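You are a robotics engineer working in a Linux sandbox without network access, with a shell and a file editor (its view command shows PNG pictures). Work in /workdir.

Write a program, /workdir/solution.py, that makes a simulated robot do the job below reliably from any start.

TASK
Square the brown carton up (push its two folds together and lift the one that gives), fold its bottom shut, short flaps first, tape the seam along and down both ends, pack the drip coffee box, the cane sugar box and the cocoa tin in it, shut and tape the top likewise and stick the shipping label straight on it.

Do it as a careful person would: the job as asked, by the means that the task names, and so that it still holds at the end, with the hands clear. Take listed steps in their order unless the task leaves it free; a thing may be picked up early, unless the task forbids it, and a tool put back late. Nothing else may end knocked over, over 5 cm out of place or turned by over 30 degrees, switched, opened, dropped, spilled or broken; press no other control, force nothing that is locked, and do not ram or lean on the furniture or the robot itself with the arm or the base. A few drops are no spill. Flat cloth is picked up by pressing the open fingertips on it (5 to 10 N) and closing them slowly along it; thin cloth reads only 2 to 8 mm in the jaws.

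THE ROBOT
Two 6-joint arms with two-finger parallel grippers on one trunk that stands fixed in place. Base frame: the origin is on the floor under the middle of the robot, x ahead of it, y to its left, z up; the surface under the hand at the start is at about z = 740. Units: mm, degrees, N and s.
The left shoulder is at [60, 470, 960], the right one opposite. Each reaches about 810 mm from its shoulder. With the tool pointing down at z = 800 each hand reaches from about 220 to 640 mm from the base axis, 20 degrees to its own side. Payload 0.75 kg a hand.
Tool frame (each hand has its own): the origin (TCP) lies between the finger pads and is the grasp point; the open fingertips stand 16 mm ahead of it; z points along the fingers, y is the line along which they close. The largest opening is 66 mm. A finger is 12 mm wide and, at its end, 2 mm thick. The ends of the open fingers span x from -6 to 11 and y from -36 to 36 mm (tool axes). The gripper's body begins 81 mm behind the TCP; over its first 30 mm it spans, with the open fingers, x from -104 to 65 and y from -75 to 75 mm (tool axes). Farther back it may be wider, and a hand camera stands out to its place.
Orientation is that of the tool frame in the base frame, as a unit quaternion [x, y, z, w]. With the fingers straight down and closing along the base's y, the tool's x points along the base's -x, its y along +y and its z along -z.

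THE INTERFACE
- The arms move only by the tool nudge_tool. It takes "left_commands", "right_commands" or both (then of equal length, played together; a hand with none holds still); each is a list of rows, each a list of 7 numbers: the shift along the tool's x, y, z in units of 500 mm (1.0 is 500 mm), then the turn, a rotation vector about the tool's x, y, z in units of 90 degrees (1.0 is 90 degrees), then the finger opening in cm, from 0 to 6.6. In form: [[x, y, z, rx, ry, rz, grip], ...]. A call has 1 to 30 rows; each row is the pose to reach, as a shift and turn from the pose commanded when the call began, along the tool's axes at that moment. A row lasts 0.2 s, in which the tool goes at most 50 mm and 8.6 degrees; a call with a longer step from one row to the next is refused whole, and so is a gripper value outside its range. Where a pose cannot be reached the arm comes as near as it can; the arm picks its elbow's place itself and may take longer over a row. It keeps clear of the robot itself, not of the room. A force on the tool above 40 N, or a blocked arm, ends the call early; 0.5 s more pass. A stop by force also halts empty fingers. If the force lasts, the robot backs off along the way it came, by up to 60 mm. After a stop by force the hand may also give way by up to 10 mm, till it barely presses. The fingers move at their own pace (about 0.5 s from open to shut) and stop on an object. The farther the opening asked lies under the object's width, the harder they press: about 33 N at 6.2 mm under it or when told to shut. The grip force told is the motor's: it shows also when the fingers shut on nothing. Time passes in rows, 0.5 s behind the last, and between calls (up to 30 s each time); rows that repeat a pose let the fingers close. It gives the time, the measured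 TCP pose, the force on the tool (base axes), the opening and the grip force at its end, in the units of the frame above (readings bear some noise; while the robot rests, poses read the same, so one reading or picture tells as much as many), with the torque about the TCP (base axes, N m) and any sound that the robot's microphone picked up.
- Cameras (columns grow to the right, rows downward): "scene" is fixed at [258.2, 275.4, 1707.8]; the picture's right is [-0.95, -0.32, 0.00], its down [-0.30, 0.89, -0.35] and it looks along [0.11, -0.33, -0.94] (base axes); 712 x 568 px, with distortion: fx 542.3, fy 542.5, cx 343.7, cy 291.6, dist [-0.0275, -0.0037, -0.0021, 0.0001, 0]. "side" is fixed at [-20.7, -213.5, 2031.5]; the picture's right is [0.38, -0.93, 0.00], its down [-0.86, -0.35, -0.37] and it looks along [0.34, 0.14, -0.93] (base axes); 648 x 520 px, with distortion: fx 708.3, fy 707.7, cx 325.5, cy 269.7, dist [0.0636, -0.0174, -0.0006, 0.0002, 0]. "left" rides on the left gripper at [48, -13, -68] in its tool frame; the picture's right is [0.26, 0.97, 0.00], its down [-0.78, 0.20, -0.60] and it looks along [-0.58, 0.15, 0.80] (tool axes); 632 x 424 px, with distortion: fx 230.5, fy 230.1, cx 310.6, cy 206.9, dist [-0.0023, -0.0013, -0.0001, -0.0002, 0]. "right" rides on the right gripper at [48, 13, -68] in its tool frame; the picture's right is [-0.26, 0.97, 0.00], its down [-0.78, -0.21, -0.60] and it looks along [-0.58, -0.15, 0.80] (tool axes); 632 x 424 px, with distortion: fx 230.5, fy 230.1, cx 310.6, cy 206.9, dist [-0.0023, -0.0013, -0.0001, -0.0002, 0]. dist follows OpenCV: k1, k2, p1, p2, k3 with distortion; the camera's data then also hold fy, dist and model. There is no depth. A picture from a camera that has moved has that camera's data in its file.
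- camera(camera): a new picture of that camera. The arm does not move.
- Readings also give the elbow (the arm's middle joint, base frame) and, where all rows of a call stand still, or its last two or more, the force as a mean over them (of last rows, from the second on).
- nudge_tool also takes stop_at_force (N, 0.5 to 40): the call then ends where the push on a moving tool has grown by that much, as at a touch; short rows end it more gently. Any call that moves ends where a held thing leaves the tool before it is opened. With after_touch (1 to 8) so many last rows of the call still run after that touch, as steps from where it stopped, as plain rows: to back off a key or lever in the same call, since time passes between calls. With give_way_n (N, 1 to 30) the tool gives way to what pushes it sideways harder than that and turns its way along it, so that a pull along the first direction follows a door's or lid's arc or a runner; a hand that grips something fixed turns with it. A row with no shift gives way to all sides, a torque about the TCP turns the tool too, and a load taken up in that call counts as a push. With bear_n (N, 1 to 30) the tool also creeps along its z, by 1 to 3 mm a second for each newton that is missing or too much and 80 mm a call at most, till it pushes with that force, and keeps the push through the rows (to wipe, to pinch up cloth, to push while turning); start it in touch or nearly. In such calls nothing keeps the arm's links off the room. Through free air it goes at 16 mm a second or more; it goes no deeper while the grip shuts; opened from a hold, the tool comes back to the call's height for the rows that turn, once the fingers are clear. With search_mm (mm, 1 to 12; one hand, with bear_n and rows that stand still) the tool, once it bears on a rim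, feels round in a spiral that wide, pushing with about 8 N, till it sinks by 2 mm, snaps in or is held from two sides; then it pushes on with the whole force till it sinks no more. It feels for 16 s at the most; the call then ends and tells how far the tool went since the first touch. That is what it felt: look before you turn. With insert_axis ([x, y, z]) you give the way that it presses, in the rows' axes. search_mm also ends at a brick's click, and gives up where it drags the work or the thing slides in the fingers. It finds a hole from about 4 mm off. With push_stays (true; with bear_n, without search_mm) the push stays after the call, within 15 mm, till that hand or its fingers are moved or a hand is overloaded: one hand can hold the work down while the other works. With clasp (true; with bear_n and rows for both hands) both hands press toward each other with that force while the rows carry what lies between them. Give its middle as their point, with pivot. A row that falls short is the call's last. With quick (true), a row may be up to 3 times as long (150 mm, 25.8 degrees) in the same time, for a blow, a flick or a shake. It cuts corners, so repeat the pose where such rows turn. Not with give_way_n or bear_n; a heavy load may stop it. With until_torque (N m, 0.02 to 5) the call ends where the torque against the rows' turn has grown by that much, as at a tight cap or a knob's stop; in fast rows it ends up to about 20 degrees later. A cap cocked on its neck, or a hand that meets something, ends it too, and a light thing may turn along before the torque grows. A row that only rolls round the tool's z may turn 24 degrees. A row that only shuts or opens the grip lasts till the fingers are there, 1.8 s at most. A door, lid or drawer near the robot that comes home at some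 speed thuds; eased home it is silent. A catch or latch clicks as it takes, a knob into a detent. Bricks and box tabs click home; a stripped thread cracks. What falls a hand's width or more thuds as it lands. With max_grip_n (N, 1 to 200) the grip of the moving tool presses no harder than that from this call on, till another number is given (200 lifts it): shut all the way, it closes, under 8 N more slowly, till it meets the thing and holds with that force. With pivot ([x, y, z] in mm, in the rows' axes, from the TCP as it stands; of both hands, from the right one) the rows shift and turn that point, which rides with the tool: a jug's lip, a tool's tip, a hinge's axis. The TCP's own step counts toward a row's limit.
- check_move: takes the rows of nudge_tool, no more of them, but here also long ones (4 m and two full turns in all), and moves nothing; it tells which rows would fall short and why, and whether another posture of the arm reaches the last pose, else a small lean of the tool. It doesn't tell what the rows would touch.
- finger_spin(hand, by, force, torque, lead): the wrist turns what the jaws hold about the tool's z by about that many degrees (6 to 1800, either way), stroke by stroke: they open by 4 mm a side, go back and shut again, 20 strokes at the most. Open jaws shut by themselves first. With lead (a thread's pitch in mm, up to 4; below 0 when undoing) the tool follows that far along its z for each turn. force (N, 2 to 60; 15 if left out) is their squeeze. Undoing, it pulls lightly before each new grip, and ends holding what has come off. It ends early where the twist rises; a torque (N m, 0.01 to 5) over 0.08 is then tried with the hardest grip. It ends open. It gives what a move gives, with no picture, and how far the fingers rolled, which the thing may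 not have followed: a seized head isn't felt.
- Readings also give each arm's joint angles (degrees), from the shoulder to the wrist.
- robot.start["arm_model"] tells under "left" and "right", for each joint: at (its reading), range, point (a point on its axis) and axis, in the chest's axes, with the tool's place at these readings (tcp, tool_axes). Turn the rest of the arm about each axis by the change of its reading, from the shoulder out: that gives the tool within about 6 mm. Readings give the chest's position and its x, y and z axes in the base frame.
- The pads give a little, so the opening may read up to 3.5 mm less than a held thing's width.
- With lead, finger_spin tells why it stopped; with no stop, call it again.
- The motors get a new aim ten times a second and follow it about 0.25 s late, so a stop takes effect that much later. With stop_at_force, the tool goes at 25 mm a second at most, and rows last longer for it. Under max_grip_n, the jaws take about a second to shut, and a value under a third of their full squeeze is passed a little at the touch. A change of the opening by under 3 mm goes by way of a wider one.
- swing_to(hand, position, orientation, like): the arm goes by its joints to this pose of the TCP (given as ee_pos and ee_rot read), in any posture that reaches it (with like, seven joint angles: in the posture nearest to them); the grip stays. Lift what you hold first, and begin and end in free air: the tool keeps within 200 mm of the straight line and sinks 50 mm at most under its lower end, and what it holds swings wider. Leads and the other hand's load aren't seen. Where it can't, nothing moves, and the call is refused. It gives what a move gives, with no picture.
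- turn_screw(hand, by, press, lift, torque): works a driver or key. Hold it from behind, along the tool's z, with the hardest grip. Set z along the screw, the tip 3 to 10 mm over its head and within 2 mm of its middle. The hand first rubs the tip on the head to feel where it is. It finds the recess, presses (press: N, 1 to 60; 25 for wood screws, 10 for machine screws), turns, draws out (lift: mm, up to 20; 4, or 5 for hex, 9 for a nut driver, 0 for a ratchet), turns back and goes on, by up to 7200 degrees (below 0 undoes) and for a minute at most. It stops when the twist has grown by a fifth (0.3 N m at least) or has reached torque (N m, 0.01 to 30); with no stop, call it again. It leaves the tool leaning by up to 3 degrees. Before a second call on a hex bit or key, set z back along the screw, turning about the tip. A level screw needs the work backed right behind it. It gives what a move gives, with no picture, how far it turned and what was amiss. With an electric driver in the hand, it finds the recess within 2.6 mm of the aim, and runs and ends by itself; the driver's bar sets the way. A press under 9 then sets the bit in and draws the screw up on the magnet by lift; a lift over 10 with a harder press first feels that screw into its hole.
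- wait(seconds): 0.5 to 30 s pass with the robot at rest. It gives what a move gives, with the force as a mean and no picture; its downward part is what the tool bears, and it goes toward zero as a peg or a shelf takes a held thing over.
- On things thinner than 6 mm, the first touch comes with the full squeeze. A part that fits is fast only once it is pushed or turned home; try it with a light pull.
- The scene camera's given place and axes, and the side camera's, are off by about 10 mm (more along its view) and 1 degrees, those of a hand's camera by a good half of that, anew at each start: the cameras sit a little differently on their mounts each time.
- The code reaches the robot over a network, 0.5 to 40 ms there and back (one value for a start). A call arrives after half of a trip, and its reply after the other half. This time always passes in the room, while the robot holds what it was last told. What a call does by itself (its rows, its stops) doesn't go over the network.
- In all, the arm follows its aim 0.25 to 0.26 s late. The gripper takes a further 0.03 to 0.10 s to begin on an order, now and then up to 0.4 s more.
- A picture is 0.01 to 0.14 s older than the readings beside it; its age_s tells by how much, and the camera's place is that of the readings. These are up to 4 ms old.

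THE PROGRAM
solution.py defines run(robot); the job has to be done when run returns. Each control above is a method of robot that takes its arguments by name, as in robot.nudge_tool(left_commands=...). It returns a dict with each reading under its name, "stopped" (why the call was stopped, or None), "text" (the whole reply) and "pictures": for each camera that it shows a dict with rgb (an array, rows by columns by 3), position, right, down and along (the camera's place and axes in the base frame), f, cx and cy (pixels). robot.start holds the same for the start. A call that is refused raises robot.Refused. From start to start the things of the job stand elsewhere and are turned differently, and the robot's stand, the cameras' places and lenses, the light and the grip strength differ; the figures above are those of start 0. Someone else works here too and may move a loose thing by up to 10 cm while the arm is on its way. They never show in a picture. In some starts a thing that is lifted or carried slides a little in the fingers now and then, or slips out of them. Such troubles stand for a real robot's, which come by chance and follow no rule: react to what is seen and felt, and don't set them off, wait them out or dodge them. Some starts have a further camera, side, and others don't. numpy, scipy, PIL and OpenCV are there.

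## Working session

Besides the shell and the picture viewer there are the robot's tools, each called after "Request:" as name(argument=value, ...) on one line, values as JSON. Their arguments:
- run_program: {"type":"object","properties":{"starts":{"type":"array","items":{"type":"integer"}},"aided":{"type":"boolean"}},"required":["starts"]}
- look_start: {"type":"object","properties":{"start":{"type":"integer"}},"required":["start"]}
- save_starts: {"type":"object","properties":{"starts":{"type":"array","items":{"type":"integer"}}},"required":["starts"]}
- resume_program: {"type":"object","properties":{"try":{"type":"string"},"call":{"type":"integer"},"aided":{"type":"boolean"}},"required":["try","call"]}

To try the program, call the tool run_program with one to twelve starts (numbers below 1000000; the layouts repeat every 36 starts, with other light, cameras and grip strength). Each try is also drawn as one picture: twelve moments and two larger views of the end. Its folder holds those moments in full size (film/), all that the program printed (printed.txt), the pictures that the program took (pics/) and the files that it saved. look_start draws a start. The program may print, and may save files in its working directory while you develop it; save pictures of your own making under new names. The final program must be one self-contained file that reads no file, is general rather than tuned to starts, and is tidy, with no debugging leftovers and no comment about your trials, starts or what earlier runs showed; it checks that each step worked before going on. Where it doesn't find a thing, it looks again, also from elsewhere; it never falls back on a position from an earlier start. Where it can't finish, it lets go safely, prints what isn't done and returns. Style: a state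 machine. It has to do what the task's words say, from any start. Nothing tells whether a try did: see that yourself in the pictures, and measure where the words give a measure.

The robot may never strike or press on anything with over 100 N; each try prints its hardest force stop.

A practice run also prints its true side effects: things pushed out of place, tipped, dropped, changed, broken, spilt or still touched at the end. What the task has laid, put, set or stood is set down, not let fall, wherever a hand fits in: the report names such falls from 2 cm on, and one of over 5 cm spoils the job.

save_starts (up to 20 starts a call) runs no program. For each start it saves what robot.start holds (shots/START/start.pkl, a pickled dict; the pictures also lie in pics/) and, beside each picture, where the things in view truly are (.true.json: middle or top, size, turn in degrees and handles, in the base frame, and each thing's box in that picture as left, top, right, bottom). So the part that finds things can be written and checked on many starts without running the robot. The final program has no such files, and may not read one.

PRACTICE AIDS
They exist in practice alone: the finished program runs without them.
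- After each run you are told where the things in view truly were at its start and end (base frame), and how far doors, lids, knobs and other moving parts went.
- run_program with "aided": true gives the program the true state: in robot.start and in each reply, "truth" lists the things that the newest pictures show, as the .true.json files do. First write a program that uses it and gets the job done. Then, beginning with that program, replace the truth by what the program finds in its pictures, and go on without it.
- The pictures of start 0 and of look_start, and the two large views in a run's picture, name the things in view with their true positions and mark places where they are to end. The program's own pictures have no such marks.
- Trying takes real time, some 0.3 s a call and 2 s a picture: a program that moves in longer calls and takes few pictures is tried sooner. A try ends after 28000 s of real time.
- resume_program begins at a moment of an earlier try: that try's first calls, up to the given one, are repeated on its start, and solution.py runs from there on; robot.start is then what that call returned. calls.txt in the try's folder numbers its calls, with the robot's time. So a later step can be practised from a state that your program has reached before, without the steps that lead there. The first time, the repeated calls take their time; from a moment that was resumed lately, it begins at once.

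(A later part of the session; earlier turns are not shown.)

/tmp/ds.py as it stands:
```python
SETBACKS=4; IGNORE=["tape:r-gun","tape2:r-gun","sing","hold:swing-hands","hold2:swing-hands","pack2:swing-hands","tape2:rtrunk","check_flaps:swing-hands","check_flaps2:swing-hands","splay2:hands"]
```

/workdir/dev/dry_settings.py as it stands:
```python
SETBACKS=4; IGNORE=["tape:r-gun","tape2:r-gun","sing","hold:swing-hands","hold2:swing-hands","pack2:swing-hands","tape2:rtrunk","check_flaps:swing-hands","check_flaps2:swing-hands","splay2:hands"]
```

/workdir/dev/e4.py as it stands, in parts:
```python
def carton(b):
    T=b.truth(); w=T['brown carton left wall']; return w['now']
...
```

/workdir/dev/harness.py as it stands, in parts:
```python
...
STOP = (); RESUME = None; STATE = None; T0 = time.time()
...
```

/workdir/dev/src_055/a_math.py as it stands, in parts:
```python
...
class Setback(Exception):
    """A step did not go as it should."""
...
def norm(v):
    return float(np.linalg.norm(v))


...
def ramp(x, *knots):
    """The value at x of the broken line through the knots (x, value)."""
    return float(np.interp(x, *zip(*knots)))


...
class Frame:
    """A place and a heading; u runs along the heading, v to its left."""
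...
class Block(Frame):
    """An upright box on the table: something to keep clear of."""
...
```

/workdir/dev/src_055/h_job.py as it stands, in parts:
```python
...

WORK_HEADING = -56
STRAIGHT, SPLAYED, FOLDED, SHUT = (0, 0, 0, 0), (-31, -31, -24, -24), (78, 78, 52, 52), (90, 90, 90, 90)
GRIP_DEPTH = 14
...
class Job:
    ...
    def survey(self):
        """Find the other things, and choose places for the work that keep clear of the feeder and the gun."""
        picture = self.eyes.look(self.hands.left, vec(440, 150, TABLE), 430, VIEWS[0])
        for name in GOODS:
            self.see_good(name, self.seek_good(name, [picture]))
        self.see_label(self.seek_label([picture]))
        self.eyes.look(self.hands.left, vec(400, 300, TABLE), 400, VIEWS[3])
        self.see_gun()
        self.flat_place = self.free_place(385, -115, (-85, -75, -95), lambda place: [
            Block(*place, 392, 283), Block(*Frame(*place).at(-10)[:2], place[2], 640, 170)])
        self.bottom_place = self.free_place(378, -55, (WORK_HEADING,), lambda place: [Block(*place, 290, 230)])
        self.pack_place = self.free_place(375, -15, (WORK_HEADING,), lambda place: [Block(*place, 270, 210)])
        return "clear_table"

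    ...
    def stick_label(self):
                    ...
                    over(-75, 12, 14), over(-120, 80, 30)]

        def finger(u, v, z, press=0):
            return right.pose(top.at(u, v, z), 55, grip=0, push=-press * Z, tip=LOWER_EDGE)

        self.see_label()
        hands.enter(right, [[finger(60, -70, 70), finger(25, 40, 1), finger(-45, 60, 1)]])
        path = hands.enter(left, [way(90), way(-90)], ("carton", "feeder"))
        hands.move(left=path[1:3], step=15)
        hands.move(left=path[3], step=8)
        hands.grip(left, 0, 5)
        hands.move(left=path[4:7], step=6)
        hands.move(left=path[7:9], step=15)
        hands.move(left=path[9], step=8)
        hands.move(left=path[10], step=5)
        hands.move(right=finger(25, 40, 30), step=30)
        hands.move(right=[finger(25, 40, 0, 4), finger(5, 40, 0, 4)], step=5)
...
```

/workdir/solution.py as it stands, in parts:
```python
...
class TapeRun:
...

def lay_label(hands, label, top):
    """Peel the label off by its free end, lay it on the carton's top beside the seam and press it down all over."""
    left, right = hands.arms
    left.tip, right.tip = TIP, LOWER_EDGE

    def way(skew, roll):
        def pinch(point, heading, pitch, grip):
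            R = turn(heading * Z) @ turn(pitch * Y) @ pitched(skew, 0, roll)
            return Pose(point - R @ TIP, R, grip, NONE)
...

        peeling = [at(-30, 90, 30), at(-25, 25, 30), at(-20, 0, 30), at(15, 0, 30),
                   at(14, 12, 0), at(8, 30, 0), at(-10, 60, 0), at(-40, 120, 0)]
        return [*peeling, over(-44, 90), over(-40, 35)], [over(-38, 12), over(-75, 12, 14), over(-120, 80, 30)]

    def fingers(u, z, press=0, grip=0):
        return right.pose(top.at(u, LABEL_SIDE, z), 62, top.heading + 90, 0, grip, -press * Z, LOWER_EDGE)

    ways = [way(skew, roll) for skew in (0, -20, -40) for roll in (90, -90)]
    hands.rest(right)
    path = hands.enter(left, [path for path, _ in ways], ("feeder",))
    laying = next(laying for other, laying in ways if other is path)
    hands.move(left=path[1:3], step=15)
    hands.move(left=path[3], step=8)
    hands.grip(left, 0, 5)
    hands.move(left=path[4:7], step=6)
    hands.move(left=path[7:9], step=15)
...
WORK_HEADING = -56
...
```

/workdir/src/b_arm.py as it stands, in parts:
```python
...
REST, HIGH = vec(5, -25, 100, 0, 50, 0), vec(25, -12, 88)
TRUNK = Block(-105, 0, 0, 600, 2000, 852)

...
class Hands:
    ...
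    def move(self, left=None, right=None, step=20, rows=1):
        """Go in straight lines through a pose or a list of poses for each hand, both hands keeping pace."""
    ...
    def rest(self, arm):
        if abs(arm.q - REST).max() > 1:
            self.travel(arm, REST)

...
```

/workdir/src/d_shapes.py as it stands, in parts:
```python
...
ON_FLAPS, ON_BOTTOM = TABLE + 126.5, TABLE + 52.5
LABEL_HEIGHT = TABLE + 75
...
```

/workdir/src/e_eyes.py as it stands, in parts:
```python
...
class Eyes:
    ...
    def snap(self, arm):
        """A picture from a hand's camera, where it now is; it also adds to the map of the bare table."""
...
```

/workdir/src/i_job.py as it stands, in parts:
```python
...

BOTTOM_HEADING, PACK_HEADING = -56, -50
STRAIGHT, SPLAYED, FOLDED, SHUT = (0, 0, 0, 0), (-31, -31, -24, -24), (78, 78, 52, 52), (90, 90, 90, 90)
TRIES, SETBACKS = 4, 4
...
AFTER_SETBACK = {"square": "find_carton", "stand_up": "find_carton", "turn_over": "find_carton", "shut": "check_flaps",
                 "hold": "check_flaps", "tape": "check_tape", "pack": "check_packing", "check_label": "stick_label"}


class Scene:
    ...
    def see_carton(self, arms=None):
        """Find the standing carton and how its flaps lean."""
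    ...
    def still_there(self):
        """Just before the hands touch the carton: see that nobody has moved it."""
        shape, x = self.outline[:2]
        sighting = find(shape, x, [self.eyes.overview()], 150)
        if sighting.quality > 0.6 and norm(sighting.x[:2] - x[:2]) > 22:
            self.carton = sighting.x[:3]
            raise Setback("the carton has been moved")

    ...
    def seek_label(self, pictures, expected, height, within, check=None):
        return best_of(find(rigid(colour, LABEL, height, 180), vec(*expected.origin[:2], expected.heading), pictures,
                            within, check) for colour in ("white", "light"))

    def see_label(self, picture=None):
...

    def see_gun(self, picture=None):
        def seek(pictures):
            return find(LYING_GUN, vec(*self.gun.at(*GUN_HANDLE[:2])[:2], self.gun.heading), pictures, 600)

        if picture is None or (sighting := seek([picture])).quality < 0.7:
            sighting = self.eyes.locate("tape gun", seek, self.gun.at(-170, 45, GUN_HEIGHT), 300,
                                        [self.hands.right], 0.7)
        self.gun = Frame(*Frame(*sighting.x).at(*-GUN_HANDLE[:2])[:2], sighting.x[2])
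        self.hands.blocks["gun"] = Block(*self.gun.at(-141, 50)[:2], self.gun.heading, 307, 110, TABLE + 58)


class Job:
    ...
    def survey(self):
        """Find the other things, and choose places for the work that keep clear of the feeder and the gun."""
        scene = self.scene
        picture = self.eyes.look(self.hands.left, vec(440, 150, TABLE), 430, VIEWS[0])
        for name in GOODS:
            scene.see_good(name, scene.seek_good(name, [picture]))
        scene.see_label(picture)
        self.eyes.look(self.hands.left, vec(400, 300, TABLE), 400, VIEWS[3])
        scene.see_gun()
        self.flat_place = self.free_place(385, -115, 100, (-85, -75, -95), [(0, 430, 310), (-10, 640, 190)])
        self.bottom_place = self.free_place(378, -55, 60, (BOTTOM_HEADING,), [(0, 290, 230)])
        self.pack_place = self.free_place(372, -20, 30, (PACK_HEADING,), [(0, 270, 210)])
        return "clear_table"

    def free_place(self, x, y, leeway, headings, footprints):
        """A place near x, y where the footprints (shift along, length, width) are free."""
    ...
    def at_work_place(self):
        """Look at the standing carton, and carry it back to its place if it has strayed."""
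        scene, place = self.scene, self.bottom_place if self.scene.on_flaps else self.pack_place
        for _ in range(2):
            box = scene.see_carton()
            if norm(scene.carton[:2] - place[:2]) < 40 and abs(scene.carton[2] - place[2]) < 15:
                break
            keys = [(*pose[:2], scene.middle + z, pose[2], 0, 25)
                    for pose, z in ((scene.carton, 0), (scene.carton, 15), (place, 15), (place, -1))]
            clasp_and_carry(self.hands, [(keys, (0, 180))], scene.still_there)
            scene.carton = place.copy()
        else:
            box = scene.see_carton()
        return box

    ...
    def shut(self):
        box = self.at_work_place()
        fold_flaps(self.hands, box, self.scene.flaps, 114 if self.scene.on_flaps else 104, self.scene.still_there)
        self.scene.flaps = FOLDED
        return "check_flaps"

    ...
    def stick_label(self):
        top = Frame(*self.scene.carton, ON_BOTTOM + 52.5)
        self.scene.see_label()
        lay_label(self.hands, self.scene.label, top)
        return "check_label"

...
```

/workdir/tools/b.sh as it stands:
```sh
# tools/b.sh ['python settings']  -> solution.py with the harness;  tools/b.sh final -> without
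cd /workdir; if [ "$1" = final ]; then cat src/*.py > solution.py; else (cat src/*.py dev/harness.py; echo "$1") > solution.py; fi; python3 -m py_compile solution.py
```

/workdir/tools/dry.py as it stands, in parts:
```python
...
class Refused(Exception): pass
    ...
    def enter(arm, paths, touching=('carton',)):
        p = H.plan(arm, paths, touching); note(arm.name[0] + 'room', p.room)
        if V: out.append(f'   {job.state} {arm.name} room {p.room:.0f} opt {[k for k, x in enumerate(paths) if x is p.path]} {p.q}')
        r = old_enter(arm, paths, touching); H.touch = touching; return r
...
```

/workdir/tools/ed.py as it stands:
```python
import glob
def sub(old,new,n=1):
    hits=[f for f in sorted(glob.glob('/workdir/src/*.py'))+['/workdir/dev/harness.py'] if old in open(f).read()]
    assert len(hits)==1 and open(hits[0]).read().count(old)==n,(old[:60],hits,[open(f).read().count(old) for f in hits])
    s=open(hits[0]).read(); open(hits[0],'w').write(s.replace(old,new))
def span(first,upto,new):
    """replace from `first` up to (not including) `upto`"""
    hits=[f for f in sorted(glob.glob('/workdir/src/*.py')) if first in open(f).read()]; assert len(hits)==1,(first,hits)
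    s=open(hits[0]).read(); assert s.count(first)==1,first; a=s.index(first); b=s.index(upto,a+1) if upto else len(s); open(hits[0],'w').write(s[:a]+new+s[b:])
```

```bash
cd /workdir && python3 - <<'E'
exec(open('/workdir/tools/ed.py').read())
sub('for skew in (0, -20, -40) for roll','for skew in (0, -20, -40, -60) for roll')
sub('TRUNK = Block(-105, 0, 0, 600, 2000, 852)','TRUNK = Block(-105, 0, 0, 600, 2000, 845)')
E
(echo 'WHY=-8;SETBACKS=3'; cat dev/why.py) >> dev/dry_settings.py; python3 tools/dry.py 16 > /tmp/a & python3 tools/dry.py 18 > /tmp/b; wait; cp /tmp/ds.py dev/dry_settings.py; head -16 /tmp/a | cut -c1-150;  head -24 /tmp/b | cut -c1-150
```

```text
right 0 33 {'J6': (-134, 32)}
right 0 33 {'J5': (-14, 32)}
left 0 59 {'J6': (-7, 4), 'J4': (-52, 36), 'trunk': (-5, 57), 'table': (1, 55)}
left 0 59 {'J6': (-53, 58), 'trunk': (-5, 57), 'table': (1, 55)}
left 1 59 {'J4': (-52, 32), 'trunk': (-18, 57), 'table': (5, 57)}
left 1 59 {'J6': (-88, 58), 'trunk': (-18, 57), 'table': (5, 57)}
left 2 59 {'J4': (-4, 1), 'J6': (-169, 58), 'trunk': (-11, 58), 'table': (5, 57)}
left 2 59 {'trunk': (-11, 58), 'table': (5, 57)}
left 3 59 {'trunk': (-20, 57), 'J4': (-52, 27)}
left 3 59 {'trunk': (-20, 57), 'J6': (-120, 58)}
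left 4 59 {'J6': (-132, 57), 'trunk': (-12, 58)}
left 4 59 {'trunk': (-12, 58)}
left 5 59 {'trunk': (-6, 1), 'J4': (-10, 27)}
left 5 59 {'trunk': (-6, 1), 'J6': (-131, 57)}
left 6 59 {'trunk': (-20, 57), 'J4': (-54, 27), 'J6': (-121, 58)}
left 6 59 {'trunk': (-20, 57)}
left 0 33 {'feeder': (0, 2), 'J4': (-54, 32), 'trunk': (-11, 31)}
left 0 33 {'feeder': (0, 2), 'trunk': (-11, 31)}
right 0 33 {'J6': (-126, 32)}
right 0 33 {'J5': (-16, 32)}
18 flat [ 355. -175.  -85.] bot [358. -95. -56.] pack [342. -50. -50.] carried 0 calls 203 rows 839
   square:lD=-2 square:l-feeder=-1 square:r-gun=-16 stand_up:ltrunk=-1 turn_over:lroom=-11
   !! turn_over: the left arm has no room for this
   !! turn_over: the left arm has no room for this
   !! turn_over: the left arm has no room for this
   !! Not done: packing the drip coffee box, packing the cane sugar box, packing the cocoa tin, shutting the top, taping the top, the label
```

```bash
cd /workdir && tail -3 /tmp/a | cut -c1-200; python3 - <<'E'
exec(open('/workdir/tools/ed.py').read())
sub('BOTTOM_HEADING, PACK_HEADING = -56, -50\n','WORK_HEADING = -56\n')
sub('(BOTTOM_HEADING,)','(WORK_HEADING,)')
sub('''self.free_place(372, -20, 30, (PACK_HEADING,), [(0, 270, 210)])
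''','''self.free_place(375, -20, 30, (WORK_HEADING,), [(0, 270, 210)])
        self.pack_place[2] += ramp(self.pack_place[1], (-50, 0), (-20, 6))   # the far end has to stay in the gun's reach
''')
span('''    ways = [way(skew, roll)''','''    hands.move(left=path[1:3], step=15)''','''    ways = [way(skew, roll) for skew in (0, -20, -40, -60) for roll in (90, -90)]
    hands.rest(right)
    path = hands.enter(left, [path for path, _ in ways], ("feeder",))
    laying = next(laying for other, laying in ways if other is path)
    arrived()
''')
sub('def lay_label(hands, label, top):','def lay_label(hands, label, top, arrived):')
sub('''        top = Frame(*self.scene.carton, ON_BOTTOM + 52.5)
        self.scene.see_label()
        lay_label(self.hands, self.scene.label, top)
''','''        scene = self.scene
        scene.see_label()
        lay_label(self.hands, scene.label, Frame(*scene.carton, ON_BOTTOM + 52.5), scene.label_still_there)
''')
sub('''    def see_gun(self, picture=None):''','''    def label_still_there(self):
        self.still_there()
        sighting = self.seek_label([self.eyes.snap(self.hands.left)], self.label, LABEL_HEIGHT, 130, on_feeder)
        if sighting.quality > 0.6 and norm(sighting.x[:2] - self.label.origin[:2]) > 12:
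            raise Setback("the label has been moved")

    def see_gun(self, picture=None):''')
sub('''        self.scene.see_label()''','''XX''',0) if 0 else None
sub('''        scene = self.scene
        scene.see_label()
''','''        scene = self.scene
        scene.see_label()
''')
E
python3 tools/dry.py 16 18 29 14 | cut -c1-200; tools/b.sh
```

```text
left 9 59 {'J6': (-21, 9), 'trunk': (-2, 55)}
16 flat [ 385. -115.  -75.] bot [378. -55. -56.] pack [372. -20. -50.] carried 3 calls 412 rows 1949
   pack2:hands=-3 check_packing2:swing-hands=-3 shut2:lroom=-1 shut2:ltrunk=-6 stick_label2:lroom=-8
16 flat [ 385. -115.  -75.] bot [378. -55. -56.] pack [375. -20. -50.] carried 3 calls 413 rows 1949
   pack2:hands=-3 check_packing2:swing-hands=-3 shut2:ltrunk=-4 stick_label2:lroom=-8
18 flat [ 355. -175.  -85.] bot [358. -95. -56.] pack [345. -50. -56.] carried 3 calls 413 rows 1949
   square:lD=-2 square:l-feeder=-1 square:r-gun=-16 stand_up:ltrunk=-1 turn_over:ltrunk=-4 pack2:hands=-5 check_packing2:swing-hands=-2 shut2:lroom=-3 shut2:ltrunk=-10 stick_label2:hands=-4
29 flat [ 385. -115.  -85.] bot [378. -55. -56.] pack [375. -20. -50.] carried 3 calls 414 rows 1943
   clear_table:ljump=-3 pack2:hands=-7 check_packing2:swing-hands=-3 shut2:ltrunk=-4
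14 flat [ 385. -115.  -85.] bot [378. -55. -56.] pack [375. -20. -50.] carried 3 calls 419 rows 1981
   pack2:hands=-3 check_packing2:swing-hands=-3 shut2:ltrunk=-4 stick_label2:hands=-3
   pulled cocoa tin [580. -39.   0.] [508.53750852  30.95078493   0.        ]
```

```bash
cd /workdir && python3 - <<'E'
exec(open('/workdir/tools/ed.py').read())
sub('''"pack": "check_packing", "check_label": "stick_label"}''','''"pack": "check_packing",
                 "stick_label": "check_label", "check_label": "stick_label"}''')
sub('''        box = scene.see_carton()
        meant =''','''        box = self.at_work_place()
        meant =''')
E
tools/b.sh; cat > tools/s.sh <<'E'
# tools/s.sh RUNNO : short summary of a batch
for d in /workdir/runs/$1_start*; do echo "== ${d##*/} $(grep '^#' $d/out.txt | tail -1)"; grep -E '^(!!|  = tape|  MOVED|  STOP|  SOUND|  REFUSED|  SHORT|  = in carton.*False|Trace|[A-Za-z]*Error)' $d/out.txt | sed -E 's/\[ +/[/g; s/ +/ /g' | cut -c1-${W:-110} | head -${N:-14}; done
E
chmod +x tools/s.sh
```

```text
(no output)
```

Request:
run_program(starts=[84,22,2,16,18,14,28,33,29,5], aided=true)

```text
start 84: the program ran to its end; ended at 945 s after 669 calls; force stops 0; side effects: none; picture: runs/057_start84/film.png
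truly, at the start (base frame, mm): drip coffee box middle [317.0, 152.0, 761.0], turned -160.0 degrees; brown carton inside top [388.0, -47.0, 818.0], turned -90.0 degrees; cane sugar box middle [403.0, 263.0, 755.0], turned -139.0 degrees; cocoa tin middle [599.0, 94.0, 760.0], turned 92.0 degrees; shipping label middle [531.0, 258.0, 815.0], turned -90.0 degrees; brown carton back bottom flap middle [344.0, -197.0, 751.0], turned to 0.0 degrees (shut 90.0, open 0.0); brown carton front bottom flap middle [344.0, -47.0, 742.0], turned to 0.0 degrees (shut 90.0, open 0.0); brown carton left bottom flap middle [348.0, -17.0, 748.0], turned to 0.0 degrees (shut 90.0, open 0.0); brown carton back wall middle [433.0, -197.0, 751.0], turned to 178.0 degrees (shut 90.0, open 0.0); brown carton left wall middle [433.0, -17.0, 748.0], turned to 2.0 degrees (shut 90.0, open 0.0); brown carton back top flap middle [522.0, -197.0, 751.0], turned to 0.0 degrees (shut 90.0, open 0.0); brown carton front top flap middle [522.0, -47.0, 742.0], turned to 0.0 degrees (shut 90.0, open 0.0); brown carton left top flap middle [518.0, -17.0, 748.0], turned to 0.0 degrees (shut 90.0, open 0.0); label feeder middle [564.0, 258.0, 777.0], turned -90.0 degrees; red tape gun middle [457.0, -458.0, 769.0], turned 10.0 degrees
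truly, at the end (base frame, mm): brown carton middle [440.0, 26.0, 792.0], turned -52.0 degrees; drip coffee box middle [364.0, 410.0, 761.0], turned -179.0 degrees; brown carton inside top [379.0, -21.0, 748.0], turned -52.0 degrees; cane sugar box middle [403.0, 263.0, 755.0], turned -139.0 degrees; cocoa tin middle [487.0, 409.0, 760.0], turned 127.0 degrees; shipping label middle [531.0, 258.0, 815.0], turned -90.0 degrees
truly, parts that move: brown carton back bottom flap turns from 90 (shut) to 0 (open) degrees: 0 at the start, -0.7 to 90.3 on the way, 90 at the end; brown carton front bottom flap turns from 90 (shut) to 0 (open) degrees: 0 at the start, 0 to 90.3 on the way, 90 at the end; brown carton left bottom flap turns from 90 (shut) to 0 (open) degrees: 0 at the start, 0 to 123.2 on the way, 89.7 at the end; brown carton back wall turns from 90 (shut) to 0 (open) degrees: 178 at the start, 45 to 178 on the way, 90.9 at the end; brown carton left wall turns from 90 (shut) to 0 (open) degrees: 2 at the start, 2 to 135 on the way, 89.1 at the end; brown carton back top flap turns from 90 (shut) to 0 (open) degrees: 0 at the start, -48 to 1.4 on the way, -24.6 at the end; brown carton front top flap turns from 90 (shut) to 0 (open) degrees: 0 at the start, -50.9 to 1.8 on the way, -26.2 at the end; brown carton left top flap turns from 90 (shut) to 0 (open) degrees: 0 at the start, -53.5 to 0 on the way, -28 at the end
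tape: the roller did not find the carton
tape: the roller is stuck
pack: the drip coffee box does not stay where it was seen
pack: the drip coffee box does not stay where it was seen
pack: the drip coffee box does not stay where it was seen
pack: the drip coffee box does not stay where it was seen
Not done: packing the drip coffee box, packing the cane sugar box, packing the cocoa tin, shutting the top, taping the top, the label

start 22: the program ran to its end; ended at 1188 s after 801 calls; force stops 3, the hardest at 46 N; side effects: none; picture: runs/057_start22/film.png
truly, at the start (base frame, mm): brown carton middle [495.0, -105.0, 742.0], turned -92.0 degrees; drip coffee box middle [413.0, 121.0, 761.0], turned -94.0 degrees; brown carton inside top [450.0, -104.0, 818.0], turned -92.0 degrees; cane sugar box middle [408.0, 286.0, 755.0], turned 96.0 degrees; cocoa tin middle [523.0, 109.0, 760.0], turned -174.0 degrees; shipping label middle [597.0, 265.0, 815.0], turned -121.0 degrees; brown carton left bottom flap middle [411.0, -73.0, 748.0], turned to 0.0 degrees (shut 90.0, open 0.0); brown carton front bottom flap middle [406.0, -103.0, 742.0], turned to 0.0 degrees (shut 90.0, open 0.0); brown carton back bottom flap middle [402.0, -253.0, 751.0], turned to 0.0 degrees (shut 90.0, open 0.0); brown carton left wall middle [495.0, -75.0, 748.0], turned to 2.0 degrees (shut 90.0, open 0.0); brown carton back wall middle [491.0, -255.0, 751.0], turned to 178.0 degrees (shut 90.0, open 0.0); brown carton left top flap middle [580.0, -77.0, 748.0], turned to 0.0 degrees (shut 90.0, open 0.0); brown carton front top flap middle [583.0, -108.0, 742.0], turned to 0.0 degrees (shut 90.0, open 0.0); brown carton back top flap middle [579.0, -257.0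, 751.0], turned to 0.0 degrees (shut 90.0, open 0.0); label feeder middle [625.0, 248.0, 777.0], turned -121.0 degrees
truly, at the end (base frame, mm): brown carton middle [438.0, 36.0, 792.0], turned -49.0 degrees; cane sugar box middle [351.0, 15.0, 804.0], turned -47.0 degrees; cocoa tin middle [415.0, -54.0, 767.0], turned -168.0 degrees; shipping label middle [597.0, 265.0, 815.0], turned -121.0 degrees; red tape gun middle [450.0, -461.0, 789.0], turned 54.0 degrees
truly, parts that move: brown carton left bottom flap turns from 90 (shut) to 0 (open) degrees: 0 at the start, 0 to 125.7 on the way, 89.7 at the end; brown carton front bottom flap turns from 90 (shut) to 0 (open) degrees: 0 at the start, 0 to 90.3 on the way, 90 at the end; brown carton back bottom flap turns from 90 (shut) to 0 (open) degrees: 0 at the start, -1.5 to 90.3 on the way, 90 at the end; brown carton left wall turns from 90 (shut) to 0 (open) degrees: 2 at the start, 2 to 135 on the way, 87.7 at the end; brown carton back wall turns from 90 (shut) to 0 (open) degrees: 178 at the start, 45 to 178 on the way, 92.3 at the end; brown carton left top flap turns from 90 (shut) to 0 (open) degrees: 0 at the start, -53.8 to 104.3 on the way, 88.7 at the end; brown carton front top flap turns from 90 (shut) to 0 (open) degrees: 0 at the start, -47.5 to 90.3 on the way, 52.8 at the end; brown carton back top flap turns from 90 (shut) to 0 (open) degrees: 0 at the start, -46.8 to 90.3 on the way, 52.9 at the end
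tape: the roller did not find the carton
tape: stopped in row 16 (right hand): the held thing left the tool; the commanded pose is now the measured one
tape: stopped in row 5 (right hand): the force on the tool passed its limit at 46 N (the readings are from after the stop); the commanded pose is now the measured one
tape: stopped in row 5 (right hand): the force on the tool passed its limit at 43 N (the readings are from after the stop); the commanded pose is now the measured one
tape: stopped in row 5 (right hand): the force on the tool passed its limit at 41 N (the readings are from after the stop); the commanded pose is now the measured one
tape: the gun's handle is not in the fingers
Not done: taping the top, the label

start 2: the program ran to its end; ended at 982 s after 636 calls; force stops 1, the hardest at 40 N; side effects: none; picture: runs/057_start2/film.png
truly, at the start (base frame, mm): brown carton middle [352.0, -162.0, 742.0], turned -93.0 degrees; drip coffee box middle [336.0, 79.0, 761.0], turned -176.0 degrees; brown carton inside top [308.0, -160.0, 818.0], turned -93.0 degrees; cane sugar box middle [337.0, 180.0, 755.0], turned -135.0 degrees; cocoa tin middle [437.0, 17.0, 760.0], turned 91.0 degrees; shipping label middle [542.0, 52.0, 815.0], turned -88.0 degrees; brown carton back top flap middle [434.0, -316.0, 751.0], turned to 0.0 degrees (shut 90.0, open 0.0); brown carton back wall middle [345.0, -312.0, 751.0], turned to 178.0 degrees (shut 90.0, open 0.0); brown carton front top flap middle [441.0, -166.0, 742.0], turned to 0.0 degrees (shut 90.0, open 0.0); brown carton left top flap middle [438.0, -136.0, 748.0], turned to 0.0 degrees (shut 90.0, open 0.0); brown carton left wall middle [354.0, -132.0, 748.0], turned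 to 2.0 degrees (shut 90.0, open 0.0); brown carton back bottom flap middle [257.0, -308.0, 751.0], turned to 0.0 degrees (shut 90.0, open 0.0); brown carton front bottom flap middle [263.0, -158.0, 742.0], turned to 0.0 degrees (shut 90.0, open 0.0); brown carton left bottom flap middle [269.0, -128.0, 748.0], turned to 0.0 degrees (shut 90.0, open 0.0); label feeder middle [575.0, 53.0, 777.0], turned -88.0 degrees; leaflet middle [717.0, -243.0, 873.0], turned -95.0 degrees
truly, at the end (base frame, mm): brown carton middle [447.0, 30.0, 792.0], turned -54.0 degrees; drip coffee box middle [359.0, 20.0, 768.0], turned -54.0 degrees; brown carton inside top [385.0, -15.0, 748.0], turned -54.0 degrees; cane sugar box middle [356.0, 20.0, 804.0], turned 127.0 degrees; cocoa tin middle [416.0, -55.0, 767.0], turned 79.0 degrees; shipping label middle [406.0, 15.0, 845.0], turned -137.0 degrees
truly, parts that move: brown carton back top flap turns from 90 (shut) to 0 (open) degrees: 0 at the start, -47.6 to 90.3 on the way, 89.7 at the end; brown carton back wall turns from 90 (shut) to 0 (open) degrees: 178 at the start, 45 to 178 on the way, 90.2 at the end; brown carton front top flap turns from 90 (shut) to 0 (open) degrees: 0 at the start, -51.8 to 90.3 on the way, 90.2 at the end; brown carton left top flap turns from 90 (shut) to 0 (open) degrees: 0 at the start, -51.7 to 104.3 on the way, 89.9 at the end; brown carton left wall turns from 90 (shut) to 0 (open) degrees: 2 at the start, 2 to 135 on the way, 89.8 at the end; brown carton back bottom flap turns from 90 (shut) to 0 (open) degrees: 0 at the start, 0 to 90.3 on the way, 90 at the end; brown carton front bottom flap turns from 90 (shut) to 0 (open) degrees: 0 at the start, 0 to 90.3 on the way, 90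 at the end; brown carton left bottom flap turns from 90 (shut) to 0 (open) degrees: 0 at the start, 0 to 125.5 on the way, 89.7 at the end
square: stopped in row 3 (left hand): the force on the tool passed its limit at 40 N (the readings are from after the stop); the commanded pose is now the measured one

start 16: the program ran to its end; ended at 129 s after 93 calls; force stops 0; side effects: none; picture: runs/057_start16/film.png
truly, at the start (base frame, mm): brown carton middle [413.0, -185.0, 742.0], turned -84.0 degrees; drip coffee box middle [323.0, 15.0, 761.0], turned -70.0 degrees; brown carton inside top [369.0, -190.0, 818.0], turned -84.0 degrees; cane sugar box middle [351.0, 242.0, 755.0], turned -77.0 degrees; cocoa tin middle [464.0, 45.0, 760.0], turned 93.0 degrees; shipping label middle [571.0, 64.0, 815.0], turned -58.0 degrees; brown carton back wall middle [429.0, -334.0, 751.0], turned to 178.0 degrees (shut 90.0, open 0.0); brown carton back top flap middle [517.0, -325.0, 751.0], turned to 0.0 degrees (shut 90.0, open 0.0); brown carton back bottom flap middle [341.0, -344.0, 751.0], turned to 0.0 degrees (shut 90.0, open 0.0); brown carton left wall middle [410.0, -155.0, 748.0], turned to 2.0 degrees (shut 90.0, open 0.0); brown carton front top flap middle [502.0, -176.0, 742.0], turned to 0.0 degrees (shut 90.0, open 0.0); brown carton front bottom flap middle [325.0, -195.0, 742.0], turned to 0.0 degrees (shut 90.0, open 0.0); brown carton left top flap middle [494.0, -146.0, 748.0], turned to 0.0 degrees (shut 90.0, open 0.0); brown carton left bottom flap middle [326.0, -164.0, 748.0], turned to 0.0 degrees (shut 90.0, open 0.0); red tape gun middle [529.0, -572.0, 769.0], turned -2.0 degrees; leaflet middle [814.0, -298.0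, 873.0], turned -90.0 degrees
truly, at the end (base frame, mm): brown carton middle [413.0, -185.0, 742.0], turned -84.0 degrees; drip coffee box middle [323.0, 15.0, 761.0], turned -70.0 degrees; brown carton inside top [369.0, -190.0, 818.0], turned -84.0 degrees; cane sugar box middle [335.0, 239.0, 755.0], turned -78.0 degrees; cocoa tin middle [464.0, 45.0, 760.0], turned 93.0 degrees; shipping label middle [571.0, 64.0, 815.0], turned -58.0 degrees
truly, parts that move: brown carton back wall turns from 90 (shut) to 0 (open) degrees: 178 at the start, 178 to 178 on the way, 178 at the end; brown carton back top flap turns from 90 (shut) to 0 (open) degrees: 0 at the start, 0 to 0 on the way, 0 at the end; brown carton back bottom flap turns from 90 (shut) to 0 (open) degrees: 0 at the start, 0 to 0 on the way, 0 at the end; brown carton left wall turns from 90 (shut) to 0 (open) degrees: 2 at the start, 2 to 2 on the way, 2 at the end; brown carton front top flap turns from 90 (shut) to 0 (open) degrees: 0 at the start, 0 to 0 on the way, 0 at the end; brown carton front bottom flap turns from 90 (shut) to 0 (open) degrees: 0 at the start, 0 to 0 on the way, 0 at the end; brown carton left top flap turns from 90 (shut) to 0 (open) degrees: 0 at the start, 0 to 0 on the way, 0 at the end; brown carton left bottom flap turns from 90 (shut) to 0 (open) degrees: 0 at the start, 0 to 0 on the way, 0 at the end
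clear_table: the good is not in the fingers
clear_table: the good is not in the fingers
clear_table: the good is not in the fingers
clear_table: the good is not in the fingers
Not done: squaring the carton, shutting the bottom, taping the bottom, packing the drip coffee box, packing the cane sugar box, packing the cocoa tin, shutting the top, taping the top, the label

start 18: the program ran to its end; ended at 1018 s after 664 calls; force stops 0; side effects: none; picture: runs/057_start18/film.png
truly, at the start (base frame, mm): brown carton middle [453.0, -220.0, 742.0], turned -107.0 degrees; drip coffee box middle [349.0, 1.0, 761.0], turned -75.0 degrees; brown carton inside top [411.0, -207.0, 818.0], turned -107.0 degrees; cane sugar box middle [357.0, 162.0, 755.0], turned 33.0 degrees; cocoa tin middle [447.0, -31.0, 760.0], turned -6.0 degrees; shipping label middle [461.0, 92.0, 815.0], turned -90.0 degrees; brown carton back wall middle [408.0, -363.0, 751.0], turned to 178.0 degrees (shut 90.0, open 0.0); brown carton back top flap middle [493.0, -390.0, 751.0], turned to 0.0 degrees (shut 90.0, open 0.0); brown carton back bottom flap middle [323.0, -337.0, 751.0], turned to 0.0 degrees (shut 90.0, open 0.0); label feeder middle [494.0, 92.0, 777.0], turned -90.0 degrees; brown carton left wall middle [462.0, -191.0, 748.0], turned to 2.0 degrees (shut 90.0, open 0.0); brown carton front top flap middle [538.0, -247.0, 742.0], turned to 0.0 degrees (shut 90.0, open 0.0); brown carton left top flap middle [543.0, -217.0, 748.0], turned to 0.0 degrees (shut 90.0, open 0.0); brown carton front bottom flap middle [368.0, -194.0, 742.0], turned to 0.0 degrees (shut 90.0, open 0.0); brown carton left bottom flap middle [381.0, -166.0, 748.0], turned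 to 0.0 degrees (shut 90.0, open 0.0); leaflet middle [729.0, -309.0, 873.0], turned -100.0 degrees
truly, at the end (base frame, mm): brown carton middle [405.0, 1.0, 792.0], turned -56.0 degrees; drip coffee box middle [317.0, -9.0, 768.0], turned -54.0 degrees; brown carton inside top [342.0, -42.0, 748.0], turned -56.0 degrees; cane sugar box middle [318.0, -13.0, 804.0], turned -55.0 degrees; cocoa tin middle [371.0, -90.0, 767.0], turned 23.0 degrees; shipping label middle [367.0, -21.0, 845.0], turned -146.0 degrees
truly, parts that move: brown carton back wall turns from 90 (shut) to 0 (open) degrees: 178 at the start, 45 to 178 on the way, 90.1 at the end; brown carton back top flap turns from 90 (shut) to 0 (open) degrees: 0 at the start, -44.2 to 90.3 on the way, 89.6 at the end; brown carton back bottom flap turns from 90 (shut) to 0 (open) degrees: 0 at the start, -1.5 to 90.3 on the way, 90 at the end; brown carton left wall turns from 90 (shut) to 0 (open) degrees: 2 at the start, 2 to 135 on the way, 89.9 at the end; brown carton front top flap turns from 90 (shut) to 0 (open) degrees: 0 at the start, -50.2 to 90.3 on the way, 90.3 at the end; brown carton left top flap turns from 90 (shut) to 0 (open) degrees: 0 at the start, -51.7 to 104.3 on the way, 90 at the end; brown carton front bottom flap turns from 90 (shut) to 0 (open) degrees: 0 at the start, 0 to 90.3 on the way, 90 at the end; brown carton left bottom flap turns from 90 (shut) to 0 (open) degrees: 0 at the start, 0 to 123.5 on the way, 89.7 at the end
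square: a fingertip slipped off a fold

start 14: the program ran to its end; ended at 958 s after 619 calls; force stops 0; side effects: none; picture: runs/057_start14/film.png
truly, at the start (base frame, mm): brown carton middle [450.0, -233.0, 742.0], turned -73.0 degrees; drip coffee box middle [377.0, -43.0, 761.0], turned -59.0 degrees; brown carton inside top [407.0, -246.0, 818.0], turned -73.0 degrees; cane sugar box middle [390.0, 131.0, 755.0], turned 124.0 degrees; cocoa tin middle [580.0, -39.0, 760.0], turned 51.0 degrees; shipping label middle [605.0, 122.0, 815.0], turned -55.0 degrees; brown carton front bottom flap middle [365.0, -259.0, 742.0], turned to 0.0 degrees (shut 90.0, open 0.0); brown carton left bottom flap middle [360.0, -229.0, 748.0], turned to 0.0 degrees (shut 90.0, open 0.0); brown carton back bottom flap middle [409.0, -403.0, 751.0], turned to 0.0 degrees (shut 90.0, open 0.0); brown carton left wall middle [441.0, -205.0, 748.0], turned to 2.0 degrees (shut 90.0, open 0.0); brown carton back wall middle [494.0, -377.0, 751.0], turned to 178.0 degrees (shut 90.0, open 0.0); brown carton right bottom flap middle [421.0, -430.0, 744.0], turned to -0.0 degrees (shut 90.0, open 0.0); brown carton right wall middle [503.0, -406.0, 744.0], turned to 2.0 degrees (shut 90.0, open 0.0); brown carton left top flap middle [522.0, -180.0, 748.0], turned to 0.0 degrees (shut 90.0, open 0.0); brown carton front top flap middle [535.0, -207.0, 742.0], turned to 0.0 degrees (shut 90.0, open 0.0); brown carton back top flap middle [579.0, -351.0, 751.0], turned to 0.0 degrees (shut 90.0, open 0.0)
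truly, at the end (base frame, mm): brown carton middle [454.0, 36.0, 792.0], turned -49.0 degrees; drip coffee box middle [366.0, 19.0, 768.0], turned -48.0 degrees; cane sugar box middle [368.0, 23.0, 804.0], turned 131.0 degrees; cocoa tin middle [431.0, -49.0, 767.0], turned 78.0 degrees; shipping label middle [411.0, 12.0, 845.0], turned -137.0 degrees
truly, parts that move: brown carton front bottom flap turns from 90 (shut) to 0 (open) degrees: 0 at the start, 0 to 90.3 on the way, 90.1 at the end; brown carton left bottom flap turns from 90 (shut) to 0 (open) degrees: 0 at the start, 0 to 124.8 on the way, 89.8 at the end; brown carton back bottom flap turns from 90 (shut) to 0 (open) degrees: 0 at the start, -1.5 to 90.3 on the way, 90 at the end; brown carton left wall turns from 90 (shut) to 0 (open) degrees: 2 at the start, 2 to 135 on the way, 89.8 at the end; brown carton back wall turns from 90 (shut) to 0 (open) degrees: 178 at the start, 45 to 178 on the way, 90.2 at the end; brown carton right bottom flap turns from 90 (shut) to 0 (open) degrees: -0 at the start, -0 to 104.6 on the way, 89.8 at the end; brown carton right wall turns from 90 (shut) to 0 (open) degrees: 2 at the start, 2 to 135 on the way, 89.8 at the end; brown carton left top flap turns from 90 (shut) to 0 (open) degrees: 0 at the start, -51.8 to 104.3 on the way, 89.9 at the end

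start 28: the program ran to its end; ended at 257 s after 185 calls; force stops 0; side effects: none; picture: runs/057_start28/film.png
truly, at the start (base frame, mm): brown carton middle [378.0, -256.0, 742.0], turned -16.0 degrees; drip coffee box middle [403.0, 221.0, 761.0], turned -173.0 degrees; brown carton inside top [365.0, -299.0, 818.0], turned -16.0 degrees; cane sugar box middle [573.0, 12.0, 755.0], turned -164.0 degrees; cocoa tin middle [415.0, -46.0, 760.0], turned 32.0 degrees; shipping label middle [552.0, 148.0, 815.0], turned -86.0 degrees; brown carton back wall middle [522.0, -297.0, 751.0], turned to 178.0 degrees (shut 90.0, open 0.0); brown carton left wall middle [349.0, -248.0, 748.0], turned to 2.0 degrees (shut 90.0, open 0.0); brown carton back top flap middle [546.0, -211.0, 751.0], turned to 0.0 degrees (shut 90.0, open 0.0); brown carton front top flap middle [402.0, -171.0, 742.0], turned to 0.0 degrees (shut 90.0, open 0.0); brown carton left top flap middle [372.0, -166.0, 748.0], turned to 0.0 degrees (shut 90.0, open 0.0); brown carton back bottom flap middle [498.0, -382.0, 751.0], turned to 0.0 degrees (shut 90.0, open 0.0); brown carton front bottom flap middle [353.0, -342.0, 742.0], turned to 0.0 degrees (shut 90.0, open 0.0); brown carton left bottom flap middle [325.0, -330.0, 748.0], turned to 0.0 degrees (shut 90.0, open 0.0); brown carton right bottom flap middle [528.0, -387.0, 744.0], turned to -0.0 degrees (shut 90.0, open 0.0); label feeder middle [585.0, 151.0, 777.0], turned -86.0 degrees
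truly, at the end (base frame, mm): brown carton middle [365.0, -39.0, 742.0], turned -71.0 degrees; drip coffee box middle [336.0, 295.0, 761.0], turned -180.0 degrees; brown carton inside top [323.0, -54.0, 818.0], turned -71.0 degrees; cane sugar box middle [559.0, 321.0, 755.0], turned 100.0 degrees; cocoa tin middle [457.0, 295.0, 760.0], turned 89.0 degrees; shipping label middle [552.0, 148.0, 815.0], turned -86.0 degrees
truly, parts that move: brown carton back wall turns from 90 (shut) to 0 (open) degrees: 178 at the start, 178 to 178 on the way, 178 at the end; brown carton left wall turns from 90 (shut) to 0 (open) degrees: 2 at the start, 2 to 2 on the way, 2 at the end; brown carton back top flap turns from 90 (shut) to 0 (open) degrees: 0 at the start, 0 to 0 on the way, 0 at the end; brown carton front top flap turns from 90 (shut) to 0 (open) degrees: 0 at the start, 0 to 0.1 on the way, 0.1 at the end; brown carton left top flap turns from 90 (shut) to 0 (open) degrees: 0 at the start, 0 to 0 on the way, 0 at the end; brown carton back bottom flap turns from 90 (shut) to 0 (open) degrees: 0 at the start, 0 to 0 on the way, 0 at the end; brown carton front bottom flap turns from 90 (shut) to 0 (open) degrees: 0 at the start, 0 to 0.1 on the way, 0.1 at the end; brown carton left bottom flap turns from 90 (shut) to 0 (open) degrees: 0 at the start, 0 to 0 on the way, 0 at the end
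square: the carton has been moved
square: the carton has been moved
square: the carton has been moved
square: the carton has been moved
Not done: squaring the carton, shutting the bottom, taping the bottom, packing the drip coffee box, packing the cane sugar box, packing the cocoa tin, shutting the top, taping the top, the label

start 33: the program ran to its end; ended at 958 s after 616 calls; force stops 0; side effects: none; picture: runs/057_start33/film.png
truly, at the start (base frame, mm): brown carton middle [350.0, -161.0, 742.0], turned -95.0 degrees; drip coffee box middle [315.0, 28.0, 761.0], turned -17.0 degrees; brown carton inside top [306.0, -158.0, 818.0], turned -95.0 degrees; cane sugar box middle [357.0, 259.0, 755.0], turned -45.0 degrees; cocoa tin middle [499.0, 38.0, 760.0], turned 142.0 degrees; shipping label middle [555.0, 176.0, 815.0], turned -63.0 degrees; brown carton left wall middle [353.0, -131.0, 748.0], turned to 2.0 degrees (shut 90.0, open 0.0); brown carton left top flap middle [438.0, -138.0, 748.0], turned to 0.0 degrees (shut 90.0, open 0.0); brown carton front top flap middle [439.0, -169.0, 742.0], turned to 0.0 degrees (shut 90.0, open 0.0); brown carton left bottom flap middle [268.0, -124.0, 748.0], turned to 0.0 degrees (shut 90.0, open 0.0); brown carton front bottom flap middle [262.0, -154.0, 742.0], turned to 0.0 degrees (shut 90.0, open 0.0); brown carton back wall middle [338.0, -311.0, 751.0], turned to 178.0 degrees (shut 90.0, open 0.0); brown carton back top flap middle [427.0, -318.0, 751.0], turned to 0.0 degrees (shut 90.0, open 0.0); brown carton back bottom flap middle [250.0, -303.0, 751.0], turned to 0.0 degrees (shut 90.0, open 0.0); red tape gun middle [453.0, -482.0, 769.0], turned -4.0 degrees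; label feeder middle [584.0, 191.0, 777.0], turned -63.0 degrees
truly, at the end (base frame, mm): brown carton middle [429.0, 35.0, 792.0], turned -49.0 degrees; drip coffee box middle [342.0, 15.0, 768.0], turned -48.0 degrees; brown carton inside top [371.0, -16.0, 748.0], turned -49.0 degrees; cane sugar box middle [340.0, 17.0, 804.0], turned -50.0 degrees; cocoa tin middle [403.0, -54.0, 767.0], turned 116.0 degrees; shipping label middle [397.0, 10.0, 845.0], turned -137.0 degrees
truly, parts that move: brown carton left wall turns from 90 (shut) to 0 (open) degrees: 2 at the start, 2 to 135 on the way, 89.8 at the end; brown carton left top flap turns from 90 (shut) to 0 (open) degrees: 0 at the start, -52.6 to 104.3 on the way, 90 at the end; brown carton front top flap turns from 90 (shut) to 0 (open) degrees: 0 at the start, -51 to 90.3 on the way, 90.3 at the end; brown carton left bottom flap turns from 90 (shut) to 0 (open) degrees: 0 at the start, 0 to 123 on the way, 89.7 at the end; brown carton front bottom flap turns from 90 (shut) to 0 (open) degrees: 0 at the start, 0 to 90.3 on the way, 90 at the end; brown carton back wall turns from 90 (shut) to 0 (open) degrees: 178 at the start, 45 to 178 on the way, 90.2 at the end; brown carton back top flap turns from 90 (shut) to 0 (open) degrees: 0 at the start, -47.3 to 90.3 on the way, 89.7 at the end; brown carton back bottom flap turns from 90 (shut) to 0 (open) degrees: 0 at the start, -1.4 to 90.3 on the way, 90 at the end

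start 29: the program ran to its end; ended at 298 s after 213 calls; force stops 0; side effects: none; picture: runs/057_start29/film.png
truly, at the start (base frame, mm): brown carton middle [465.0, -263.0, 742.0], turned -62.0 degrees; drip coffee box middle [471.0, 125.0, 761.0], turned 168.0 degrees; brown carton inside top [426.0, -284.0, 818.0], turned -62.0 degrees; cane sugar box middle [492.0, -19.0, 755.0], turned -98.0 degrees; cocoa tin middle [330.0, 12.0, 760.0], turned -91.0 degrees; shipping label middle [609.0, 52.0, 815.0], turned -113.0 degrees; brown carton back bottom flap middle [458.0, -437.0, 751.0], turned to 0.0 degrees (shut 90.0, open 0.0); brown carton front bottom flap middle [387.0, -305.0, 742.0], turned to 0.0 degrees (shut 90.0, open 0.0); brown carton left bottom flap middle [376.0, -277.0, 748.0], turned to 0.0 degrees (shut 90.0, open 0.0); brown carton back wall middle [536.0, -395.0, 751.0], turned to 178.0 degrees (shut 90.0, open 0.0); brown carton right bottom flap middle [476.0, -462.0, 744.0], turned to -0.0 degrees (shut 90.0, open 0.0); brown carton left wall middle [451.0, -237.0, 748.0], turned to 2.0 degrees (shut 90.0, open 0.0); brown carton back top flap middle [614.0, -353.0, 751.0], turned to 0.0 degrees (shut 90.0, open 0.0); brown carton front top flap middle [543.0, -221.0, 742.0], turned to 0.0 degrees (shut 90.0, open 0.0); brown carton left top flap middle [526.0, -196.0, 748.0], turned to 0.0 degrees (shut 90.0, open 0.0); red tape gun middle [533.0, -593.0, 769.0], turned 33.0 degrees
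truly, at the end (base frame, mm): brown carton middle [388.0, -50.0, 742.0], turned -78.0 degrees; drip coffee box middle [464.0, 289.0, 761.0], turned -179.0 degrees; brown carton inside top [344.0, -59.0, 818.0], turned -78.0 degrees; cane sugar box middle [565.0, 208.0, 755.0], turned 0.0 degrees; cocoa tin middle [328.0, 289.0, 760.0], turned -30.0 degrees; shipping label middle [609.0, 52.0, 815.0], turned -113.0 degrees
truly, parts that move: brown carton back bottom flap turns from 90 (shut) to 0 (open) degrees: 0 at the start, 0 to 0 on the way, 0 at the end; brown carton front bottom flap turns from 90 (shut) to 0 (open) degrees: 0 at the start, 0 to 0.1 on the way, 0.1 at the end; brown carton left bottom flap turns from 90 (shut) to 0 (open) degrees: 0 at the start, 0 to 0 on the way, 0 at the end; brown carton back wall turns from 90 (shut) to 0 (open) degrees: 178 at the start, 45 to 178 on the way, 90.6 at the end; brown carton right bottom flap turns from 90 (shut) to 0 (open) degrees: -0 at the start, -0 to -0 on the way, -0 at the end; brown carton left wall turns from 90 (shut) to 0 (open) degrees: 2 at the start, 2 to 135 on the way, 89.4 at the end; brown carton back top flap turns from 90 (shut) to 0 (open) degrees: 0 at the start, 0 to 0 on the way, 0 at the end; brown carton front top flap turns from 90 (shut) to 0 (open) degrees: 0 at the start, 0 to 0.1 on the way, 0.1 at the end
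stand_up: the carton has been moved
stand_up: the carton has been moved
stand_up: the carton has been moved
stand_up: the carton has been moved
Not done: shutting the bottom, taping the bottom, packing the drip coffee box, packing the cane sugar box, packing the cocoa tin, shutting the top, taping the top, the label

start 5: the program ran to its end; ended at 95 s after 73 calls; force stops 0; side effects: none; picture: runs/057_start5/film.png
truly, at the start (base frame, mm): brown carton middle [369.0, -114.0, 742.0], turned -99.0 degrees; drip coffee box middle [415.0, 275.0, 761.0], turned 12.0 degrees; brown carton inside top [325.0, -106.0, 818.0], turned -99.0 degrees; cane sugar box middle [421.0, 144.0, 755.0], turned 179.0 degrees; cocoa tin middle [583.0, -57.0, 760.0], turned -129.0 degrees; shipping label middle [559.0, 182.0, 815.0], turned -78.0 degrees; brown carton left wall middle [374.0, -84.0, 748.0], turned to 2.0 degrees (shut 90.0, open 0.0); brown carton left bottom flap middle [290.0, -70.0, 748.0], turned to 0.0 degrees (shut 90.0, open 0.0); brown carton front bottom flap middle [281.0, -99.0, 742.0], turned to 0.0 degrees (shut 90.0, open 0.0); brown carton back wall middle [345.0, -262.0, 751.0], turned to 178.0 degrees (shut 90.0, open 0.0); brown carton back bottom flap middle [257.0, -247.0, 751.0], turned to 0.0 degrees (shut 90.0, open 0.0); brown carton left top flap middle [457.0, -98.0, 748.0], turned to 0.0 degrees (shut 90.0, open 0.0); label feeder middle [592.0, 188.0, 777.0], turned -78.0 degrees; brown carton front top flap middle [456.0, -128.0, 742.0], turned to 0.0 degrees (shut 90.0, open 0.0); brown carton back top flap middle [432.0, -276.0, 751.0], turned to 0.0 degrees (shut 90.0, open 0.0)
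truly, at the end (base frame, mm): brown carton middle [369.0, -114.0, 742.0], turned -99.0 degrees; drip coffee box middle [415.0, 275.0, 761.0], turned 12.0 degrees; brown carton inside top [325.0, -106.0, 818.0], turned -99.0 degrees; cane sugar box middle [341.0, 389.0, 755.0], turned -180.0 degrees; cocoa tin middle [583.0, -57.0, 760.0], turned -129.0 degrees; shipping label middle [559.0, 182.0, 815.0], turned -78.0 degrees
truly, parts that move: brown carton left wall turns from 90 (shut) to 0 (open) degrees: 2 at the start, 2 to 2 on the way, 2 at the end; brown carton left bottom flap turns from 90 (shut) to 0 (open) degrees: 0 at the start, 0 to 0 on the way, 0 at the end; brown carton front bottom flap turns from 90 (shut) to 0 (open) degrees: 0 at the start, 0 to 0 on the way, 0 at the end; brown carton back wall turns from 90 (shut) to 0 (open) degrees: 178 at the start, 178 to 178 on the way, 178 at the end; brown carton back bottom flap turns from 90 (shut) to 0 (open) degrees: 0 at the start, 0 to 0 on the way, 0 at the end; brown carton left top flap turns from 90 (shut) to 0 (open) degrees: 0 at the start, 0 to 0 on the way, 0 at the end; brown carton front top flap turns from 90 (shut) to 0 (open) degrees: 0 at the start, 0 to 0 on the way, 0 at the end; brown carton back top flap turns from 90 (shut) to 0 (open) degrees: 0 at the start, 0 to 0 on the way, 0 at the end
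clear_table: the left arm has no room for this
clear_table: the left arm has no room for this
clear_table: the left arm has no room for this
clear_table: the left arm has no room for this
Not done: squaring the carton, shutting the bottom, taping the bottom, packing the drip coffee box, packing the cane sugar box, packing the cocoa tin, shutting the top, taping the top, the label
```

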